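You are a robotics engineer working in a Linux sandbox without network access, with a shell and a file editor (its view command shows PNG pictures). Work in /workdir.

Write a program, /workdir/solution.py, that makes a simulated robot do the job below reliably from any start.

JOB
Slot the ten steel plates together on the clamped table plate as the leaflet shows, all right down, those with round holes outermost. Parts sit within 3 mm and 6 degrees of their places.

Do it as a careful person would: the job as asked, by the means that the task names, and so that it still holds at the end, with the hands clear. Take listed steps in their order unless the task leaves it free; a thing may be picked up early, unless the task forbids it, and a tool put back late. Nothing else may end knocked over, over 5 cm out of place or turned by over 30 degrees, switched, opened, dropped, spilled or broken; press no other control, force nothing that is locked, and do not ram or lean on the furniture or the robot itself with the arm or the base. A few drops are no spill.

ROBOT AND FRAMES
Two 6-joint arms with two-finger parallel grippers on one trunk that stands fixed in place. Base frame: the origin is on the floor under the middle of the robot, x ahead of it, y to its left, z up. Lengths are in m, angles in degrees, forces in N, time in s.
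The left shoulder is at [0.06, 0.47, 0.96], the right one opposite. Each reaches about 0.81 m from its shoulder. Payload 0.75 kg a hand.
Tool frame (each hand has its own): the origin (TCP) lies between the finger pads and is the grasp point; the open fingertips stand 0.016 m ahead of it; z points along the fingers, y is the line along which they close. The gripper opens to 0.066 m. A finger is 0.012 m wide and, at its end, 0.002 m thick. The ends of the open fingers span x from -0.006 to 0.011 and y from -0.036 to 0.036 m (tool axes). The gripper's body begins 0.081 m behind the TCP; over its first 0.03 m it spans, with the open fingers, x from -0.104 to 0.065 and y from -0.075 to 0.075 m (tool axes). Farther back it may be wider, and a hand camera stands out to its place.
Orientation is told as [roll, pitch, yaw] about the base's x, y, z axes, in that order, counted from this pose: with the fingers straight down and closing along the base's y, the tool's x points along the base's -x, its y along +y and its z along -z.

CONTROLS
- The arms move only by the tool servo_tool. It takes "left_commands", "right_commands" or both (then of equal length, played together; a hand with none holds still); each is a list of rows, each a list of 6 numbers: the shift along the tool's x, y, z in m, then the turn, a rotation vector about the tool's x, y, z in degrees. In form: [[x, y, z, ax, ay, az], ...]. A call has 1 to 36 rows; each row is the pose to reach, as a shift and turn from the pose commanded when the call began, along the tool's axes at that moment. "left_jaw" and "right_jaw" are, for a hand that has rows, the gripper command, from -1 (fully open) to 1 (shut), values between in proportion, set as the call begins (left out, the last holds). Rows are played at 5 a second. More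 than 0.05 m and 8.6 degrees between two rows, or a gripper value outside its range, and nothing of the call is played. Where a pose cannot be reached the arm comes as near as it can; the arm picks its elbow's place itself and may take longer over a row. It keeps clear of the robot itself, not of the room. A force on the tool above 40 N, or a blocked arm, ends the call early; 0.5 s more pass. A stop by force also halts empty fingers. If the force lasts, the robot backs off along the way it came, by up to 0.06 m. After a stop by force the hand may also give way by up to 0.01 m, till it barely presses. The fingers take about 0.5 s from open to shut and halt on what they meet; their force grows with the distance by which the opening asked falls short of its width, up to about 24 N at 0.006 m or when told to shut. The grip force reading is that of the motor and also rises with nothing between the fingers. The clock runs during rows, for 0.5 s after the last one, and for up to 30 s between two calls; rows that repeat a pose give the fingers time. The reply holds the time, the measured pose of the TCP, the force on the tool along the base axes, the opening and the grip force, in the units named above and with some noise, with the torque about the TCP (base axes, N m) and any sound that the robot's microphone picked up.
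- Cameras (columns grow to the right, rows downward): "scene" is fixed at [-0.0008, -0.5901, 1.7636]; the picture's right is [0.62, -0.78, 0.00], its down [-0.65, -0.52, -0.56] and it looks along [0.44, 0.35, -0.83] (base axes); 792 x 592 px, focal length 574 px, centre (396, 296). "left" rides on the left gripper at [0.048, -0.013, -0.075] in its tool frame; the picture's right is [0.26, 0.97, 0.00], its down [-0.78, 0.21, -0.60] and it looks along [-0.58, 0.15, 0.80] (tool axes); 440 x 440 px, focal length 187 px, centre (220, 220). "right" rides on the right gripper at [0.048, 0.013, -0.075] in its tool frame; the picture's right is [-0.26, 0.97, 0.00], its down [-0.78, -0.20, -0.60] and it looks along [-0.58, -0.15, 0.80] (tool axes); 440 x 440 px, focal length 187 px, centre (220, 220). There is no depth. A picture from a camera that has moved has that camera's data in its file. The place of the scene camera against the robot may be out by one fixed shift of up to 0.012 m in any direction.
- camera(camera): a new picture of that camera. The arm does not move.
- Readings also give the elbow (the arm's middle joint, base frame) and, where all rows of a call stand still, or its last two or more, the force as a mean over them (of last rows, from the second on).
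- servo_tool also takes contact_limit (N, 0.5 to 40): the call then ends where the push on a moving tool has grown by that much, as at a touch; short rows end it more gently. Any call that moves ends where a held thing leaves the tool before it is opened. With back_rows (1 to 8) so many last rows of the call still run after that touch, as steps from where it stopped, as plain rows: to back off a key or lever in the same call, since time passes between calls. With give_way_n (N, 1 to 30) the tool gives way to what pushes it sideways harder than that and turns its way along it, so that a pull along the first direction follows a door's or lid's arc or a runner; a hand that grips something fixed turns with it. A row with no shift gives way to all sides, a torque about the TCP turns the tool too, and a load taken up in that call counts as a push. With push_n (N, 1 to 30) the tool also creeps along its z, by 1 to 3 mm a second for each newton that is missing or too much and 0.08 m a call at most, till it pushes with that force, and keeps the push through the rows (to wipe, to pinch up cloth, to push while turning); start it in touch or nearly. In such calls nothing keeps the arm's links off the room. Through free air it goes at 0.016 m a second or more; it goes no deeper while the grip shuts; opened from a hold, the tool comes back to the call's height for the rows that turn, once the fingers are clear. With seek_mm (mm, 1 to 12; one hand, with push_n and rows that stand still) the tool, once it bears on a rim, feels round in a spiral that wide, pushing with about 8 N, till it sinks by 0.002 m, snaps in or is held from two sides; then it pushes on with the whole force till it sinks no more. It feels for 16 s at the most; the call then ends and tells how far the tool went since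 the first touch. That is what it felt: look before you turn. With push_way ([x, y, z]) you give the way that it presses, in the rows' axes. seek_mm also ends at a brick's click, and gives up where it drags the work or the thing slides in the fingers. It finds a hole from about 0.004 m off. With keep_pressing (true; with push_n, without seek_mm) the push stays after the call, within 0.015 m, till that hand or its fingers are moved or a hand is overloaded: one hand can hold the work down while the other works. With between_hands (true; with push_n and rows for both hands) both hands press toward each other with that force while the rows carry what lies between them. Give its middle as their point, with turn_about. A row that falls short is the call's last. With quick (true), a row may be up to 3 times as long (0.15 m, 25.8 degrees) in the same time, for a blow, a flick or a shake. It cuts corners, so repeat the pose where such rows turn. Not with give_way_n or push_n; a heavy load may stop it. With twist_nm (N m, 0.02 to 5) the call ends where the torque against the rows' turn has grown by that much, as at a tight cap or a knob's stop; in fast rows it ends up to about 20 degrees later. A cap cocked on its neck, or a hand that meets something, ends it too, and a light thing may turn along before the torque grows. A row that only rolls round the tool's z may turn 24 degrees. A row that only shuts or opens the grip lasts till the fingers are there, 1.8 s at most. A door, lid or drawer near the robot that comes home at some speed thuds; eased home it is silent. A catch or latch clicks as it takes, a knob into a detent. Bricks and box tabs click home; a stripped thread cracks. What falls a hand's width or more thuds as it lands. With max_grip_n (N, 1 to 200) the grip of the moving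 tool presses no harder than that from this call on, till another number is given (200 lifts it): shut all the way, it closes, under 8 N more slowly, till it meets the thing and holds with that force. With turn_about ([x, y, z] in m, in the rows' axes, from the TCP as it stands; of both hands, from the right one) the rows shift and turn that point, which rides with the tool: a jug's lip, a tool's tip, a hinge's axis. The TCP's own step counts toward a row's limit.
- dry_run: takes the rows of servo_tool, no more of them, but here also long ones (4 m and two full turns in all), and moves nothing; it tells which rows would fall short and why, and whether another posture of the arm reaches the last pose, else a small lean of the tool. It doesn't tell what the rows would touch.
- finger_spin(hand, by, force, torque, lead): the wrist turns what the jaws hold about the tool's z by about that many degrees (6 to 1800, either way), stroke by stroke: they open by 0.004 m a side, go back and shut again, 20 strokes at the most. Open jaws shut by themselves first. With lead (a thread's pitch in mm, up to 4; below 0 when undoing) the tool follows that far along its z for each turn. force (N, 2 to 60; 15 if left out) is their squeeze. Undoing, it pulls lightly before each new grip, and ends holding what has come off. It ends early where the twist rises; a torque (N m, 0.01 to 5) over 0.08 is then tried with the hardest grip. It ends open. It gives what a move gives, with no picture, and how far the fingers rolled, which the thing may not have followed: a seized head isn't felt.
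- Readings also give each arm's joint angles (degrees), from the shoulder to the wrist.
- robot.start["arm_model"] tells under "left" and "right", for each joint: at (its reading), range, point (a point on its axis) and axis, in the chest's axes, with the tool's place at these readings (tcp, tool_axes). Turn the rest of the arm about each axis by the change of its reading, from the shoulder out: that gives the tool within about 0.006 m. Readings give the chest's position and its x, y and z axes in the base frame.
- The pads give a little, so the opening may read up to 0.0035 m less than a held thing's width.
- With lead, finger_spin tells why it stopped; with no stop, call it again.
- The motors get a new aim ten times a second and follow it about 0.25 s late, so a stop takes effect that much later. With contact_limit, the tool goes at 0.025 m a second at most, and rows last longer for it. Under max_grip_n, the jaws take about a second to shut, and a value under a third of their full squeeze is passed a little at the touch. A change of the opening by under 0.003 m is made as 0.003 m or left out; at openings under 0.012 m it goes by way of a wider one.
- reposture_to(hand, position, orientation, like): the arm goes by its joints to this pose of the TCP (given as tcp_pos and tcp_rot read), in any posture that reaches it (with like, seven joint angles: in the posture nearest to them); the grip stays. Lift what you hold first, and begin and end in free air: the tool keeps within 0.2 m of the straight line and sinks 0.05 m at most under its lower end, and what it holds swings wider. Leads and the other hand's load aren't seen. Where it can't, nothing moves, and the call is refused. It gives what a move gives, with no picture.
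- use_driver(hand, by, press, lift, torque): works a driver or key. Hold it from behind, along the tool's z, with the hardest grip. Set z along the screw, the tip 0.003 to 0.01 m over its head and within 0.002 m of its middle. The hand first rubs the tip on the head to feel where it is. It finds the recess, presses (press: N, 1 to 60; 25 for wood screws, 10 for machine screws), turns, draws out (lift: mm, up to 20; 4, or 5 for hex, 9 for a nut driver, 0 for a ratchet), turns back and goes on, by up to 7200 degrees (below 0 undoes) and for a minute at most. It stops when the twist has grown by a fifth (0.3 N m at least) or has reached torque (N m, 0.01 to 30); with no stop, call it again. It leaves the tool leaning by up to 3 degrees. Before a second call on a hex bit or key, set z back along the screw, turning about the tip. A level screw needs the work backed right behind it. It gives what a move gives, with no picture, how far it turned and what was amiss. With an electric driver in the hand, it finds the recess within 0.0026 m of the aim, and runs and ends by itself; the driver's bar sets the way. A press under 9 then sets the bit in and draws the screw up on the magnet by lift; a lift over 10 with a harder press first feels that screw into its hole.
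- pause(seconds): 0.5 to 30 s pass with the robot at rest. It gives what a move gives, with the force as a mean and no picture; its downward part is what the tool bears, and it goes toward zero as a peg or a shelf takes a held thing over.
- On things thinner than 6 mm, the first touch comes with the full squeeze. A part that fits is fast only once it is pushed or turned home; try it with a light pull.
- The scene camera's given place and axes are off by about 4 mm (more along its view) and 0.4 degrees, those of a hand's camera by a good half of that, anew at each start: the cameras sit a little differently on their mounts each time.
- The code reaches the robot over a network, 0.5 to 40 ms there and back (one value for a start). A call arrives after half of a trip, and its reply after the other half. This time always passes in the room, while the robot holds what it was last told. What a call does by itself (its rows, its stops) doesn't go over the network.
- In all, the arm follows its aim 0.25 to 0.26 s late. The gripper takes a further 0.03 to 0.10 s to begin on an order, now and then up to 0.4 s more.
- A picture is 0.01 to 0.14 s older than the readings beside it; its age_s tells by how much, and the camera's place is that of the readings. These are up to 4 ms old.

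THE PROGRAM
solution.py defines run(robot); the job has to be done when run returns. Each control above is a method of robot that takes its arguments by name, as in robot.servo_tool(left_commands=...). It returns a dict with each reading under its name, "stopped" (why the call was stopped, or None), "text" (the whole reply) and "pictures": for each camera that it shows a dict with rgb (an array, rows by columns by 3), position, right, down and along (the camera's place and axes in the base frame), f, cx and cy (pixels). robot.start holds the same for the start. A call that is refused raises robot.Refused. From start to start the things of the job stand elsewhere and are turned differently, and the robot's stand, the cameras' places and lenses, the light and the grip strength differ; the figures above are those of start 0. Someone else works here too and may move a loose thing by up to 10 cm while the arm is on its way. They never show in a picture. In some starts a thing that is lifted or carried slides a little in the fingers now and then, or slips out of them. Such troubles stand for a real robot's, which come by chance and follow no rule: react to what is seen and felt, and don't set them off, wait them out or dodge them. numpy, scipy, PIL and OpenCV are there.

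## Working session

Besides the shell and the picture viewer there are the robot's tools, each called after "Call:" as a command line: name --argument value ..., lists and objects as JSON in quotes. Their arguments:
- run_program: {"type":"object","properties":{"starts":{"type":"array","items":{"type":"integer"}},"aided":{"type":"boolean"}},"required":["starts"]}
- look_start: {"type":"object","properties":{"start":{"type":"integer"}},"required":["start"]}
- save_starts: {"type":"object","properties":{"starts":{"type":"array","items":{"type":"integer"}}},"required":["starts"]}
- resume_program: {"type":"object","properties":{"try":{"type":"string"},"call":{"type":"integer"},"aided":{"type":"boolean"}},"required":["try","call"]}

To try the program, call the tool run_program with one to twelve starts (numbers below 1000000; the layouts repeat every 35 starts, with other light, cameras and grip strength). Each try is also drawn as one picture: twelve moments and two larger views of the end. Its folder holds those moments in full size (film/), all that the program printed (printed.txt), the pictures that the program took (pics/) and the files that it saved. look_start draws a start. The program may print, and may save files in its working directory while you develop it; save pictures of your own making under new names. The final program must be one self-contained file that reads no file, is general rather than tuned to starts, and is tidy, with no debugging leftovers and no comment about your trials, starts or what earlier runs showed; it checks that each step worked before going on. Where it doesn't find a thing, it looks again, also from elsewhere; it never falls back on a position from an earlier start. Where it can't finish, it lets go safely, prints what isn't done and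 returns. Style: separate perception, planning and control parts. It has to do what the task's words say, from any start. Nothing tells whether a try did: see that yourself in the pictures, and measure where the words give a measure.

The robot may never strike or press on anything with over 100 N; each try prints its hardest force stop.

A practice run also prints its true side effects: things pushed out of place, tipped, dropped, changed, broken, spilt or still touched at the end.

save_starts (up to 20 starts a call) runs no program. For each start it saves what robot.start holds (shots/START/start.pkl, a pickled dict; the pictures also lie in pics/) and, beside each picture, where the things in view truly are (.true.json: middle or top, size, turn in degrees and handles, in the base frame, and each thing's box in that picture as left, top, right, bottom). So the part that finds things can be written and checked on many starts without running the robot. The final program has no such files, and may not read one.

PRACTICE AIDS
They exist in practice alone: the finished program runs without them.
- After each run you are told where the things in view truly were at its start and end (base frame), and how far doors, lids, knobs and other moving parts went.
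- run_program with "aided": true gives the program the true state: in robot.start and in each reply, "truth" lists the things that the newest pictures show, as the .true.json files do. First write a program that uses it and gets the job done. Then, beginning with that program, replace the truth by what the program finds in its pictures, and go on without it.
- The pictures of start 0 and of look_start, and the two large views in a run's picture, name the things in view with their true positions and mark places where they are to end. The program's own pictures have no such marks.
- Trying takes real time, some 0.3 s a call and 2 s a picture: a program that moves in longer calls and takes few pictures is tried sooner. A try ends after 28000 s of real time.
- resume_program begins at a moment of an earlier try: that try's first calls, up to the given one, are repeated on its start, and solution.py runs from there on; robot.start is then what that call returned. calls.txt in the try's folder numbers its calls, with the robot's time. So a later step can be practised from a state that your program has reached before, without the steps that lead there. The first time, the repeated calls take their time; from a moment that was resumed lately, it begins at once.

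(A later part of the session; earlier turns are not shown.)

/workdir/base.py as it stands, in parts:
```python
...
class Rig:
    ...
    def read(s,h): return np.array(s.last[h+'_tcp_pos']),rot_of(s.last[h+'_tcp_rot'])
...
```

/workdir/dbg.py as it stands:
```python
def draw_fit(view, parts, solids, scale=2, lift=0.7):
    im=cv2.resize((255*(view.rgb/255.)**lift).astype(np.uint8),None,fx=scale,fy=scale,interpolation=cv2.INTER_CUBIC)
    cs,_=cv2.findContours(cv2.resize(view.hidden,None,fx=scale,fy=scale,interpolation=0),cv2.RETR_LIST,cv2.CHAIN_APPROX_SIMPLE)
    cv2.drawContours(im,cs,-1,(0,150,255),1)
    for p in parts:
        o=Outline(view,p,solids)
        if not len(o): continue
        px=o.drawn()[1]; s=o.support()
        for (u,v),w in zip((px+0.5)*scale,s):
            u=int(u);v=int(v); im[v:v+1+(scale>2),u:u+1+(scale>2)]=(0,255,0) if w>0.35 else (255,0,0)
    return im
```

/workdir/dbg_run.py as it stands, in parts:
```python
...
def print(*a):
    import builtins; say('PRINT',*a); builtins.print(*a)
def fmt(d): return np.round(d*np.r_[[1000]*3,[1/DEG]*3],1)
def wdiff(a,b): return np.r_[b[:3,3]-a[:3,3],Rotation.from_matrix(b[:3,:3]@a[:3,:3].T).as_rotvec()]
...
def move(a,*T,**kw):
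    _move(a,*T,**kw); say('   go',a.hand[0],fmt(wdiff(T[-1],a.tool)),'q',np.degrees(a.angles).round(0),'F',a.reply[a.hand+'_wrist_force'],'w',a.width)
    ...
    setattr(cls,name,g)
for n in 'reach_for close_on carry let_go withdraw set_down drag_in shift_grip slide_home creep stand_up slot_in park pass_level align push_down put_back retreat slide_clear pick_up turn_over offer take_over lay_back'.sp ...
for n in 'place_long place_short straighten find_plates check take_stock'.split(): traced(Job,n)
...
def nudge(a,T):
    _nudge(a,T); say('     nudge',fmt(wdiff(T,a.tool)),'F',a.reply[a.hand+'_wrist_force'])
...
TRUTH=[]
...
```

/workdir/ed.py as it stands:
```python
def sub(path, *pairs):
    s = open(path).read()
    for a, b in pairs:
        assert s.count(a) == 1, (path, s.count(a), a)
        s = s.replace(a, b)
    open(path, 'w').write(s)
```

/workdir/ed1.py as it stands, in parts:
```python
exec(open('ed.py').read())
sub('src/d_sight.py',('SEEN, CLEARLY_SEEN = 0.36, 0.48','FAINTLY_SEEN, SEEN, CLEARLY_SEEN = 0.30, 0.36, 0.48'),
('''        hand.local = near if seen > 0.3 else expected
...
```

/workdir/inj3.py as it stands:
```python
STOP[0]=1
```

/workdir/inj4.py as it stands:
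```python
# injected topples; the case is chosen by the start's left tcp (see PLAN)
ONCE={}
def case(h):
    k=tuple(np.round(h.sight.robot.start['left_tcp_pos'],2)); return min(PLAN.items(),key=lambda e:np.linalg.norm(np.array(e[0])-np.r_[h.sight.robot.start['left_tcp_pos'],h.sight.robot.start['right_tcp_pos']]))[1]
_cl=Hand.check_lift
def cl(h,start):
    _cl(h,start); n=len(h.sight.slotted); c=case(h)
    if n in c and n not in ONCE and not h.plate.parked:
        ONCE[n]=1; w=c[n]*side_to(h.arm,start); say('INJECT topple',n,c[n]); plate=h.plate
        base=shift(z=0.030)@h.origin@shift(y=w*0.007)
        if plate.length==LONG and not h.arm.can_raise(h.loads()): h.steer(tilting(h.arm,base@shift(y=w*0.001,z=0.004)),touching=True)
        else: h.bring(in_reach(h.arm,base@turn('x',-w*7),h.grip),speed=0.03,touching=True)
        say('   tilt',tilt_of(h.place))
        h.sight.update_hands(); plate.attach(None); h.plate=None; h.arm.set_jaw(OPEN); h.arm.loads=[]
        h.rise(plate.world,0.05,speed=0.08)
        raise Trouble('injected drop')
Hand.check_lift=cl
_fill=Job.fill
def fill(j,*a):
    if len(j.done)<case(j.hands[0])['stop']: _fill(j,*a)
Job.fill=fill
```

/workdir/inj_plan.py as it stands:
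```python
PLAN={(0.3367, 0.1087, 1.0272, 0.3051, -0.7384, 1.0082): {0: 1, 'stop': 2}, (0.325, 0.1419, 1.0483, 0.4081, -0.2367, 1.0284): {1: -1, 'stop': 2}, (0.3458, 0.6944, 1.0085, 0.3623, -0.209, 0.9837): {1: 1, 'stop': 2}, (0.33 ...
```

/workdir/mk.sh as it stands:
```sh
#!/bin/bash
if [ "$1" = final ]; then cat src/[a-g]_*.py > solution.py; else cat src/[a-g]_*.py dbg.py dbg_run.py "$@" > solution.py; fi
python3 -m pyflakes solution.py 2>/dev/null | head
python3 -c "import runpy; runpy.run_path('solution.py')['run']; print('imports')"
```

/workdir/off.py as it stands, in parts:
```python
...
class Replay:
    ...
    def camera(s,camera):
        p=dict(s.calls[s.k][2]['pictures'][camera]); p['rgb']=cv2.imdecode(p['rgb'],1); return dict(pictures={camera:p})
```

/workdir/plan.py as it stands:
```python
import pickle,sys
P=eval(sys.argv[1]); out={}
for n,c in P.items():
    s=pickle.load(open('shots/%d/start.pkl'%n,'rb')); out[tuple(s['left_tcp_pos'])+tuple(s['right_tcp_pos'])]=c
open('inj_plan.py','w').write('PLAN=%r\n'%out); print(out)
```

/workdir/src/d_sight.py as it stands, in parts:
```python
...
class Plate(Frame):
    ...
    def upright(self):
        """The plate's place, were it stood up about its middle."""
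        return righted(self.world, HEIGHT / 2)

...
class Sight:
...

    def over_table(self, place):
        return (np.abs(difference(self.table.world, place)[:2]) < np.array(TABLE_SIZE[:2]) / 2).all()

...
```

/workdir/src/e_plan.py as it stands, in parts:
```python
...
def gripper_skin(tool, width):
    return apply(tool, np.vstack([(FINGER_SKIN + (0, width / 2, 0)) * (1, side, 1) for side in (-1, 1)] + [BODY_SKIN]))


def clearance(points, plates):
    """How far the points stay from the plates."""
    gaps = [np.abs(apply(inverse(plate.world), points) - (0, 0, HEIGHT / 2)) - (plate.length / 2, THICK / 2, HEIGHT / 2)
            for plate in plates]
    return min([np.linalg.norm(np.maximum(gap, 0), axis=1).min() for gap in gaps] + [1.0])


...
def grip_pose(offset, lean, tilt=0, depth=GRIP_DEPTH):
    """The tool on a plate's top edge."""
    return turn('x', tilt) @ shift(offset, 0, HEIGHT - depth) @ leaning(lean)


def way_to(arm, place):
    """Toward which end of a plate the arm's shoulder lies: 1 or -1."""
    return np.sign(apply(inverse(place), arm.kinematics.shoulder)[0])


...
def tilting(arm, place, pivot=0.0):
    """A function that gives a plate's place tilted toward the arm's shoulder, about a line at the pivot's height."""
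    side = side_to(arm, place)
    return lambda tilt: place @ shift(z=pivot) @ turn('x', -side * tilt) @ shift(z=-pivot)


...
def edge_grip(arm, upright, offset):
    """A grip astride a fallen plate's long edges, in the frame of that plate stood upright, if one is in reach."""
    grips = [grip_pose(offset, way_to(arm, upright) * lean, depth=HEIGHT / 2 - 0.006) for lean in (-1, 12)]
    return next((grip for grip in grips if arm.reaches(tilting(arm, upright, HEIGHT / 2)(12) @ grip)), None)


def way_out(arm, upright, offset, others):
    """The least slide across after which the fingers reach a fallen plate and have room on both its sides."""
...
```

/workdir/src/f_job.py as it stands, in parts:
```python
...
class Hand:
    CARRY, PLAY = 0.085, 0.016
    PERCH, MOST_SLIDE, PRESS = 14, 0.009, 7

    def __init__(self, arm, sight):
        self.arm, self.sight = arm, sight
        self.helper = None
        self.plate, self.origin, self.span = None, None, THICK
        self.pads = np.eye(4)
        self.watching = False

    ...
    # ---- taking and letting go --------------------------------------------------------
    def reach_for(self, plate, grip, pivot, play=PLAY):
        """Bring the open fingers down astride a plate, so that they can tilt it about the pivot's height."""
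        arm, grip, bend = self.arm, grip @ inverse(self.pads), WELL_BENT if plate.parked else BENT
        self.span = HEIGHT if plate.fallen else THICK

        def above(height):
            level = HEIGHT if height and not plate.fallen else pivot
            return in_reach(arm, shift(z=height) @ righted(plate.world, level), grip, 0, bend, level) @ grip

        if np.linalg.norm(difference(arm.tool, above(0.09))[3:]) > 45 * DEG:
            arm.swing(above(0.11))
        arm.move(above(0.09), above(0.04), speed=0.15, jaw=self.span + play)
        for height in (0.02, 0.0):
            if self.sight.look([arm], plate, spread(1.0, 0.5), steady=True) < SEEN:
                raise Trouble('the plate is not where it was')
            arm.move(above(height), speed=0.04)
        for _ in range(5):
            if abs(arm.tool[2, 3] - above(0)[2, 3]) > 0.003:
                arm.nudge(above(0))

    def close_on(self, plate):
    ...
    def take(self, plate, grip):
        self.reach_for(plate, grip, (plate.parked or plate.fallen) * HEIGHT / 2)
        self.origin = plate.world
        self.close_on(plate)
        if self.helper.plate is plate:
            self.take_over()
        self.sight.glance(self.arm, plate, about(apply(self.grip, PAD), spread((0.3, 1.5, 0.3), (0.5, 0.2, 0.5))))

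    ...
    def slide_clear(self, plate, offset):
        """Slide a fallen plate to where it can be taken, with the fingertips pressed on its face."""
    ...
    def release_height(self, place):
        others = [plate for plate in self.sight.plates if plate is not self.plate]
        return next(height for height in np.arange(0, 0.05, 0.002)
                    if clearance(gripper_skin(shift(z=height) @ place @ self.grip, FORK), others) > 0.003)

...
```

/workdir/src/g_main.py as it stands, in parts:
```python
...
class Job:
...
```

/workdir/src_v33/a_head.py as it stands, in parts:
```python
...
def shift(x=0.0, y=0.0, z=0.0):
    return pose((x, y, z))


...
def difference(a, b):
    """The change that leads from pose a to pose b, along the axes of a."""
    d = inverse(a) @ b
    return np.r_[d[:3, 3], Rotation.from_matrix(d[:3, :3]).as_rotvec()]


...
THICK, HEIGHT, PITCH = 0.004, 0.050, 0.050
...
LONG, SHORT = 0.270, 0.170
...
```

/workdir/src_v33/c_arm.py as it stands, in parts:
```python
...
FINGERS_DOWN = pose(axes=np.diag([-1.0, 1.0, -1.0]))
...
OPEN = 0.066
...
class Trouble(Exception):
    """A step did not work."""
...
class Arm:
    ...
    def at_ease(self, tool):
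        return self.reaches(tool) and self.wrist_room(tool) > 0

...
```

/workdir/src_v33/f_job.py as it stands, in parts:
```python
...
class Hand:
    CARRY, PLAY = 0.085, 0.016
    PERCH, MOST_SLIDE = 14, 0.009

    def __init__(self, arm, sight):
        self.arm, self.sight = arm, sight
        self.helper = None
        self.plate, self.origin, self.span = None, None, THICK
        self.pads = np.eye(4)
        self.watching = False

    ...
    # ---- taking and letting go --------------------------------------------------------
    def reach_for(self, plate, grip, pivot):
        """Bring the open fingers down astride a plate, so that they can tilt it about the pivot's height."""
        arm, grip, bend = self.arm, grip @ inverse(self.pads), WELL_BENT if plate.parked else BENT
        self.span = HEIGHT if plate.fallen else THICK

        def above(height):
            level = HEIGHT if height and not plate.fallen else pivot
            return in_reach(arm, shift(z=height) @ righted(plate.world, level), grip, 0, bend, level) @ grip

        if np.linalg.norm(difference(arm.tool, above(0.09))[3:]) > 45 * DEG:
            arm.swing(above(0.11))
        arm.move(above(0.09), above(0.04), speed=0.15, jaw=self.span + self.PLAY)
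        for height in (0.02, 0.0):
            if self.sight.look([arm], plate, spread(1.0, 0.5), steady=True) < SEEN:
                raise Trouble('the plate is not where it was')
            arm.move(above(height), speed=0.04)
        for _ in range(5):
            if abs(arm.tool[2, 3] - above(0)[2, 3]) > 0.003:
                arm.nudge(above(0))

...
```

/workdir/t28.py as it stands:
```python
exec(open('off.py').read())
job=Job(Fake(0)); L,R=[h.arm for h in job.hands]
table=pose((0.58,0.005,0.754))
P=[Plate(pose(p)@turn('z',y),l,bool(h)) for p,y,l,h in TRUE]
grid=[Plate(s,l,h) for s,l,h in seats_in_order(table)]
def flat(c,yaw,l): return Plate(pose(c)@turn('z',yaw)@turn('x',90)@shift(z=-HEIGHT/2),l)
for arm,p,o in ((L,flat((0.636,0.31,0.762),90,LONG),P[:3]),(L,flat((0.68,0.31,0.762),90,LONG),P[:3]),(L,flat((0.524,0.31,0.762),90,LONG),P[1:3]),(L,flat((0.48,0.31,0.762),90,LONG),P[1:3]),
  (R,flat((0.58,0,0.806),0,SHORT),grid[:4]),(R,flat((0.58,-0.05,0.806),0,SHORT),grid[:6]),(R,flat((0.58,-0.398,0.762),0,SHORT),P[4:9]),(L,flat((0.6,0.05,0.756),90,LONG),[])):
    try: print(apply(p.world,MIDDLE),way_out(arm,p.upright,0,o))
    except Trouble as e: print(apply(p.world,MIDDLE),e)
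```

```bash
cd /workdir; for n in 1 4; do echo == $n; sed -n '/INJECT/,$p' runs/034_start$n/log.txt | grep -v "^#\|^   go\|0.17 \|plate moved\|nudge" | head -40 | cut -c1-130 | grep "SURVEY\|0.27\|===\|pick_up\|slide_clear\|take_over"; done; echo == 2;  sed -n '/> pick_up/,$p' runs/034_start2/log.txt | head -16 | cut -c1-230
```

```text
== 1
SURVEY True table [ 6.5 -8.2 -5.9  0.   0.   0.3]
    0.27 True  [553.4 310.1 748.6] yaw 90.1 holes 0.62 [0.63 0.64 0.63 0.65 0.   0.   0.  ]
    0.27 False  [501.4 310.  748.2] yaw 90.1 holes 0.03 [0.51 0.56 0.5  0.5  0.   0.   0.  ]
    0.27 True  [605.3 310.2 748.7] yaw 90.0 holes 0.59 [0.62 0.64 0.62 0.62 0.   0.   0.  ]
    0.27 False  [648.  311.5 760.4] yaw 89.5 holes 0.04 [0.47 0.37 0.44 0.48 0.   0.   0.  ]
SURVEY True table [ 6.5 -8.2 -5.9  0.   0.   0.3]
    0.27 True  [553.4 310.1 748.6] yaw 90.1 holes 0.62 [0.63 0.64 0.63 0.65 0.   0.   0.  ]
    0.27 False  [501.4 310.  748.2] yaw 90.1 holes 0.03 [0.51 0.56 0.5  0.5  0.   0.   0.  ]
    0.27 True  [605.3 310.2 748.7] yaw 90.0 holes 0.59 [0.62 0.64 0.62 0.62 0.   0.   0.  ]
    0.27 False  [648.  311.5 760.4] yaw 89.5 holes 0.04 [0.47 0.37 0.44 0.48 0.   0.   0.  ]
=== plate [0.65 0.3  0.75] to [ 0.61 -0.    0.75] call 68
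=== plate [0.51 0.3  0.74] to [ 0.56 -0.    0.75] call 110
== 4
SURVEY True table [ 4.4  3.9 -9.7  0.   0.  -0. ]
    0.27 False  [500.9 310.4 749.5] yaw 90.1 holes 0.03 [0.44 0.48 0.48 0.39 0.   0.   0.  ]
    0.27 True  [552.9 310.3 749.1] yaw 90.1 holes 0.58 [0.5  0.56 0.56 0.48 0.   0.   0.  ]
    0.27 True  [605.  310.4 748.7] yaw 90.1 holes 0.56 [0.55 0.56 0.59 0.56 0.   0.   0.  ]
    0.27 False  [664.4 310.6 760.6] yaw 89.1 holes 0.04 [0.35 0.46 0.42 0.4  0.   0.   0.  ]
SURVEY True table [ 4.4  3.9 -9.7  0.   0.  -0. ]
    0.27 False  [500.9 310.4 749.5] yaw 90.1 holes 0.03 [0.44 0.48 0.48 0.39 0.   0.   0.  ]
    0.27 True  [552.9 310.3 749.1] yaw 90.1 holes 0.58 [0.5  0.56 0.56 0.48 0.   0.   0.  ]
    0.27 True  [605.  310.4 748.7] yaw 90.1 holes 0.56 [0.55 0.56 0.59 0.56 0.   0.   0.  ]
    0.27 False  [664.4 310.6 760.6] yaw 89.1 holes 0.04 [0.35 0.46 0.42 0.4  0.   0.   0.  ]
=== plate [0.67 0.31 0.75] to [0.61 0.01 0.74] call 85
=== plate [0.51 0.31 0.74] to [0.56 0.01 0.74] call 132
== 2
> pick_up c112
> slide_clear c112
> reach_for c112
   go l [ 1.9 -0.4  2.5 -0.1 -0.2 -0.1] q [ 7. 35. 88. 35. 59. 77.] F [3.6, -0.8, 3.5] w 0.0238
#32 c115  l surprise [ 0.1 -0.2 -0.   0.  -0.   0. ] sup 0.71
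      plate moved [-0.2 -0.3  0.4 -0.   0.1 -0.1] sup [0.52] off [305.4  54.6   8.2  90.3   0.2   0.2] tabs [[60.3, 10.2], [60.8, 10.2]] ERR [-0.6 -0.5  0.1] yaw 0.2 tilt 90.3/90
   go l [ 1.4 -0.3  0.3 -0.  -0.3 -0.2] q [ 7. 37. 89. 36. 57. 75.] F [3.6, -0.3, 2.5] w 0.0238
#33 c117  l surprise [ 0.1  0.1  0.1  0.  -0.1  0. ] sup 0.72
      plate moved [-0.2 -0.4 -0.1 -0.1 -0.1  0.2] sup [0.54] off [305.3  54.7   7.8  90.2  -0.1   0.3] tabs [[60.5, 9.7], [60.8, 10.1]] ERR [-0.7 -0.7 -0.2] yaw 0.1 tilt 90.2/90
   go l [ 0.8  0.3  1.  -0.3 -0.3  0.1] q [ 7. 40. 89. 37. 54. 73.] F [3.4, -0.4, 3.4] w 0.0238
   go l [ 0.8 -1.1  3.  -0.  -0.6 -1.1] q [ 7. 40. 89. 37. 54. 72.] F [-5.7, 0.4, 13.5] w 0.0232
   STOPPED call 120 time_s: 325.1
left_tcp_pos: [0.529, 0.3138, 0.7853]
left_tcp_rot: [1.5, 28.8, 88.5]
left_wrist_force: [-4.5, 2.5, 8.7]
left_moment: [0.33, -0.59, 0.43]
```

```bash
cd /workdir; sed -n '/INJECT/,$p' runs/034_start3/log.txt | grep -v "0.17 \|r surprise" | cut -c1-200 | grep -v "True  \[553\|True  \[60[56]" | head -90
```

```text
INJECT topple 1 1
   go l [ 0.7 -0.1 -0.4 -0.1  0.4 -0.1] q [  5.  27. 107.  47.  44.  57.] F [10.5, 0.2, -9.0] w 0.0037
   tilt 6.686850328090555
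   go l [-0.8  0.7 -2.   0.5  0.3  0.1] q [  5.  20. 105.  42.  49.  66.] F [0.4, 0.3, -7.1] w 0.0657
PRINT Looking again, since injected drop
> take_stock c99
> retreat c99
   go l [-1.7  0.3 -1.2 -0.1 -0.  -0.3] q [  5.  19. 105.  41.  51.  67.] F [-0.4, -1.3, -5.5] w 0.0657
> retreat c101
   FAULT [0.55 0.   0.74] [  0.   0.   0. -11.  -0.  -0.]
> find_plates c105
#26 c109  l surprise [-0.5  0.1 -0.   0.  -0.  -0. ] sup 0.75
#27 c111  l surprise [ 0.7  0.3 -0.2  0.3 -0.1  0.2] sup 0.52
#28 c113  l surprise [ 0.4 -1.8 -0.1 -0.2  0.3 -0.2] sup 0.62
#29 c115  l surprise [-0.4 -0.7  0.4  0.3 -0.2  0.2] sup 0.65
SURVEY False table [ -3.4  -1.1 -15.9   0.    0.   -0.1]
SURVEY True table [ -3.4  -1.1 -15.9   0.    0.   -0.1]
    0.27 False  [480.8 303.1 742. ] yaw 87.8 holes 0.01 [0.46 0.42 0.5  0.52 0.   0.   0.   0.  ]
> straighten c129
> retreat c131
> retreat c132
=== plate [0.48 0.3  0.73] to [0.55 0.   0.74] call 133
> pick_up c133
> slide_clear c133
> reach_for c133
   go l [ 2.2 -1.8  1.3  0.  -0.3 -0.2] q [ 25.  31. 101.  -4.  46. -64.] F [0.2, -1.4, 4.4] w 0.0657
#36 c136  l surprise [ 3.   5.8  2.5  2.  -0.   1.7] sup 0.58
      plate moved [-0.4  0.2  0.7 -0.   0.2  0. ] sup [0.18] off [298.6  74.9 -11.8   2.1 126.6 125.9] tabs [[67.1, -9.7], [70.6, -9.8]] ERR [ -0.9 -30.6   0.1] yaw -0.0 tilt 90.3/90
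PRINT Looking again, since the plate is not where it was
> take_stock c136
> retreat c136
   go l [-0.5  1.2 -2.2 -0.1  0.2 -0.2] q [ 25.  20.  96.  -3.  62. -65.] F [-0.3, -0.9, -5.4] w 0.0657
> retreat c138
   FAULT [0.55 0.   0.74] [  0.    0.    0.  -12.5  -0.    0. ]
> find_plates c142
#38 c146  l surprise [ 0.  -0.2  0.1  0.  -0.  -0. ] sup 0.75
#39 c148  l surprise [ 0.3  0.5 -0.5  0.1 -0.   0.1] sup 0.67
#40 c150  l surprise [-0.3 -1.  -0.1 -0.   0.1  0. ] sup 0.65
#41 c152  l surprise [-0.7 -0.3  0.4  0.1 -0.  -0.1] sup 0.64
SURVEY True table [ -3.4  -1.1 -15.9   0.    0.   -0.1]
    0.27 False  [481.1 333.8 742. ] yaw -92.0 holes 0.01 [0.46 0.43 0.54 0.48 0.   0.   0.   0.  ]
SURVEY True table [ -3.4  -1.1 -15.9   0.    0.   -0.1]
    0.27 False  [481.1 333.8 742. ] yaw -92.0 holes 0.01 [0.46 0.43 0.54 0.48 0.   0.   0.   0.  ]
> straighten c166
> retreat c168
> retreat c169
=== plate [0.48 0.33 0.73] to [0.55 0.   0.74] call 170
> pick_up c170
> slide_clear c170
> reach_for c170
   go l [ 0.8 -0.4 -1.4  0.  -0.1  0.1] q [ 21.  29. 105.  -1.  43. -71.] F [1.8, -1.6, 3.9] w 0.0657
#48 c173  l surprise [-0.4 -0.4  0.3  0.1  0.2  0.2] sup 0.56
      plate moved [ 0.   0.6  0.3 -0.1  0.  -0. ] sup [0.63] off [328.8  74.2 -11.4   2.1 126.8 125.7] tabs [[66.5, -9.3], [69.9, -9.5]] ERR [-0.2 -0.5  0.4] yaw 0.0 tilt 90.5/90
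   go l [ 0.8 -0.5  1.2 -0.1 -0.2  0.1] q [ 21.  31. 105.  -1.  40. -71.] F [1.2, -0.4, 4.4] w 0.0657
#49 c175  l surprise [ 0.2 -0.1 -0.1 -0.   0.1  0. ] sup 0.57
      plate moved [ 0.1 -0.  -0.  -0.1 -0.  -0. ] sup [0.65] off [328.7  74.2 -11.5   2.1 126.7 125.8] tabs [[66.5, -9.3], [69.9, -9.5]] ERR [-0.2 -0.5  0.4] yaw 0.0 tilt 90.4/90
   go l [ 1.3 -0.2  8.7 -0.2 -0.3 -0. ] q [ 21.  33. 105.  -1.  38. -72.] F [-3.8, 2.5, 19.9] w 0.066
     nudge [ 1.4 -0.2  8.7 -0.2 -0.3 -0.1] F [-1.7, 2.1, 21.9]
     nudge [ 1.4 -0.3  8.8 -0.3 -0.6 -0.1] F [1.1, 0.8, 26.4]
     nudge [ 1.3 -0.4  9.  -0.3 -0.9 -0.1] F [2.4, 1.6, 28.8]
     nudge [ 1.2 -0.4  9.1 -0.3 -1.1 -0.1] F [1.8, 0.9, 30.9]
     nudge [ 1.2 -0.4  9.2 -0.4 -1.3 -0.1] F [2.3, 1.3, 32.7]
> close_on c181
   STOPPED call 182 time_s: 502.8
left_tcp_pos: [0.4473, 0.3191, 0.7561]
left_tcp_rot: [2.7, -0.2, -93.5]
left_wrist_force: [-6.0, 0.0, 11.9]
left_mean force: [1.33, 1.52, 33.49]
left_moment: [0.05, -0.22, 0.02]
left_width: 0.0586
left_gripper_force: 0.0
left_joint angles: [21.6, 32.1, 0.0, 106.9, -1.1, 38.4, -71.1]
left_elbow: [0.2549, 0.393, 1.182]
right_tcp_pos: [0.4071, -0.3, 1.0052]
right_tcp_rot: [0.2, 1.4, 31.
PRINT Looking again, since the left arm was stopped: stopped in row 1 (left hand): the force on the tool passed its limit at 53 N (the readings are from after the stop); the commanded pose is now the 
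> take_stock c182
> retreat c182
   go l [ 2.  -1.4  6.2 -0.9 -1.4 -0.2] q [ 22.  15. 102.  -1.  59. -71.] F [0.0, -1.0, -6.2] w 0.0611
> retreat c184
   FAULT [0.55 0.   0.74] [  0.    0.    0.  -12.5  -0.    0. ]
> find_plates c188
#51 c192  l surprise [-0.4  0.2 -0.   0.1  0.  -0. ] sup 0.74
#52 c194  l surprise [ 0.2  0.1 -0.   0.1  0.   0.1] sup 0.67
#53 c196  l surprise [ 0.3 -1.   0.2 -0.1  0.  -0.2] sup 0.63
#54 c198  l surprise [-0.2 -0.2  0.6  0.  -0.1  0. ] sup 0.65
SURVEY True table [ -3.4  -1.1 -15.9   0.    0.   -0.1]
    0.27 False  [475.7 333.6 741.9] yaw -92.3 holes 0.00 [0.48 0.43 0.54 0.46 0.   0.   0.   0.  ]
SURVEY True table [ -3.4  -1.1 -15.9   0.    0.   -0.1]
    0.27 False  [475.7 333.6 741.9] yaw -92.3 holes 0.00 [0.48 0.43 0.54 0.46 0.   0.   0.   0.  ]
```

```bash
cd /workdir; cat > inj5.py <<'E'
def do(j):
    h=j.hands[0]; a=h.arm; T=a.reading; r=j.sight.robot
    def show(tag):
        r.camera(camera='left'); t=min([t for t in TRUTH if 'long plain' in t['name']],key=lambda t:abs(t['centre'][1]-0.31))
        print(tag,fmt(wdiff(T,a.reading)),'F',a.reply['left_wrist_force'],t['centre'],t['yaw'],t['tilt'])
    show('start')
    def go(x,y,z,F):
        a.move(shift(x,y,z)@T,speed=0.025,loads=[(np.array(F,float),(0,0,0.016))],free=False); show('%s'%[x,y,z,F])
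    try:
        go(-0.002,0,-0.004,(0,0,0))
        go(-0.002,0,-0.0065,(0,0,3))
        for x in (-0.004,-0.007,-0.010,-0.013): go(x,0,-0.0065,(2,0,3))
    except Trouble as e: print(e)
    try:
        go(-0.002,0,0.0,(0,0,0))
        go(-0.002,0,-0.0065,(0,0,5))
        for y in (0.004,0.008,0.014): go(-0.002,y,-0.0065,(0,-3,5))
        for x in (-0.005,-0.008,-0.012): go(x,0.014+2*x,-0.0065,(2,2,5))
    except Trouble as e: print(e)
Job.do=do
E
./mk.sh inj_resume.py inj5.py; sed -n 116,121p runs/034_start2/calls.txt
```

```text
imports
116 318.8 s servo_tool
117 318.8 s camera
118 321.6 s servo_tool
119 323.5 s servo_tool
120 325.1 s servo_tool
121 329.0 s servo_tool
```

Call:
resume_program --try "034_start2" --call 118 --aided true

```text
start 2: the program ran to its end; ended at 349 s after 32 calls; force stops 0; side effects: none; picture: runs/035_start2/film.png
truly, at the start (base frame, m): long holed plate middle [0.606, 0.31, 0.77], turned -90.0 degrees; long plain rib middle [0.502, 0.31, 0.77], turned -90.0 degrees; long plain rib middle [0.658, 0.31, 0.77], turned -90.0 degrees; long holed plate middle [0.554, 0.31, 0.77], turned -90.0 degrees; short holed plate middle [0.58, -0.277, 0.773], turned 0.0 degrees; short plain rib middle [0.58, -0.185, 0.773], turned 0.0 degrees; short plain rib middle [0.58, -0.231, 0.773], turned 0.0 degrees; short plain rib middle [0.58, -0.323, 0.773], turned 0.0 degrees; short plain rib middle [0.58, -0.415, 0.773], turned 0.0 degrees; short holed plate middle [0.58, -0.369, 0.773], turned 0.0 degrees
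truly, at the end (base frame, m): long holed plate middle [0.606, 0.31, 0.77], turned -90.0 degrees; long plain rib middle [0.523, 0.311, 0.762], turned -90.0 degrees; long plain rib middle [0.605, 0.005, 0.776], turned -90.0 degrees; long holed plate middle [0.554, 0.333, 0.77], turned -90.0 degrees; short holed plate middle [0.58, -0.277, 0.773], turned 0.0 degrees; short plain rib middle [0.58, -0.185, 0.773], turned 0.0 degrees; short plain rib middle [0.58, -0.231, 0.773], turned 0.0 degrees; short plain rib middle [0.58, -0.323, 0.773], turned 0.0 degrees; short plain rib middle [0.58, -0.415, 0.773], turned 0.0 degrees; short holed plate middle [0.58, -0.369, 0.773], turned 0.0 degrees; red tray middle [0.48, 0.67, 0.752], turned -90.0 degrees
start [0. 0. 0. 0. 0. 0.] F [3.7, 0.1, 3.7] [0.523, 0.311, 0.762] -90.0 90
[-0.002, 0, -0.004, (0, 0, 0)] [-1.1 -0.2 -2.4 -0.2 -0.2 -0.1] F [4.2, 0.2, 1.8] [0.523, 0.311, 0.762] -90.0 90
[-0.002, 0, -0.0065, (0, 0, 3)] [-1.6 -0.9 -6.4  0.1 -0.3 -0.1] F [4.0, -0.4, 4.7] [0.523, 0.311, 0.762] -90.0 90
[-0.004, 0, -0.0065, (2, 0, 3)] [-6.  -1.5 -6.2 -0.1  0.3 -0.6] F [6.2, -1.2, -2.7] [0.523, 0.311, 0.762] -90.0 90
[-0.007, 0, -0.0065, (2, 0, 3)] [-8.  -1.2 -7.6  0.2  0.5 -0.8] F [9.9, 0.0, -2.2] [0.523, 0.311, 0.762] -90.0 90
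[-0.01, 0, -0.0065, (2, 0, 3)] [-12.2  -0.3 -11.5   0.5   0.7  -0.7] F [11.6, 0.2, -4.1] [0.523, 0.311, 0.762] -90.0 90
[-0.013, 0, -0.0065, (2, 0, 3)] [-16.7  -1.5 -12.    0.3   0.9  -0.7] F [11.4, -1.3, -4.7] [0.523, 0.311, 0.762] -90.0 90
[-0.002, 0, 0.0, (0, 0, 0)] [-1.9 -0.3  1.6 -0.  -0.1 -0.3] F [-11.3, 1.2, 2.5] [0.523, 0.311, 0.762] -90.0 90
[-0.002, 0, -0.0065, (0, 0, 5)] [-0.8 -0.6 -5.9 -0.  -0.5 -0.2] F [-3.4, -0.5, 6.7] [0.523, 0.311, 0.762] -90.0 90
[-0.002, 0.004, -0.0065, (0, -3, 5)] [ 0.   8.8 -5.8  0.2 -0.5 -0.3] F [5.6, -5.8, 9.2] [0.523, 0.311, 0.762] -90.0 90
[-0.002, 0.008, -0.0065, (0, -3, 5)] [ 0.5 10.2 -5.4 -0.1 -0.5 -0. ] F [7.9, -4.9, 9.5] [0.523, 0.311, 0.762] -90.0 90
[-0.002, 0.014, -0.0065, (0, -3, 5)] [ 3.2 24.2 -4.4  0.3 -0.9  0.2] F [8.5, -4.3, 0.2] [0.523, 0.311, 0.762] -90.0 90
[-0.005, 0.004, -0.0065, (2, 2, 5)] [-11.2  -9.9  -7.1   0.1   0.4  -1.7] F [5.4, -1.3, -0.1] [0.523, 0.311, 0.762] -90.0 90
[-0.008, -0.002, -0.0065, (2, 2, 5)] [-12.1  -8.8  -9.6   0.3   0.4  -1.3] F [9.1, -1.8, -2.4] [0.523, 0.311, 0.762] -90.0 90
[-0.012, -0.01, -0.0065, (2, 2, 5)] [-21.8 -22.5 -13.5   0.    1.4  -1.7] F [8.9, -0.8, -4.1] [0.523, 0.311, 0.762] -90.0 90
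Not done: 10 plates are not slotted in, and 0 are not right down.
```

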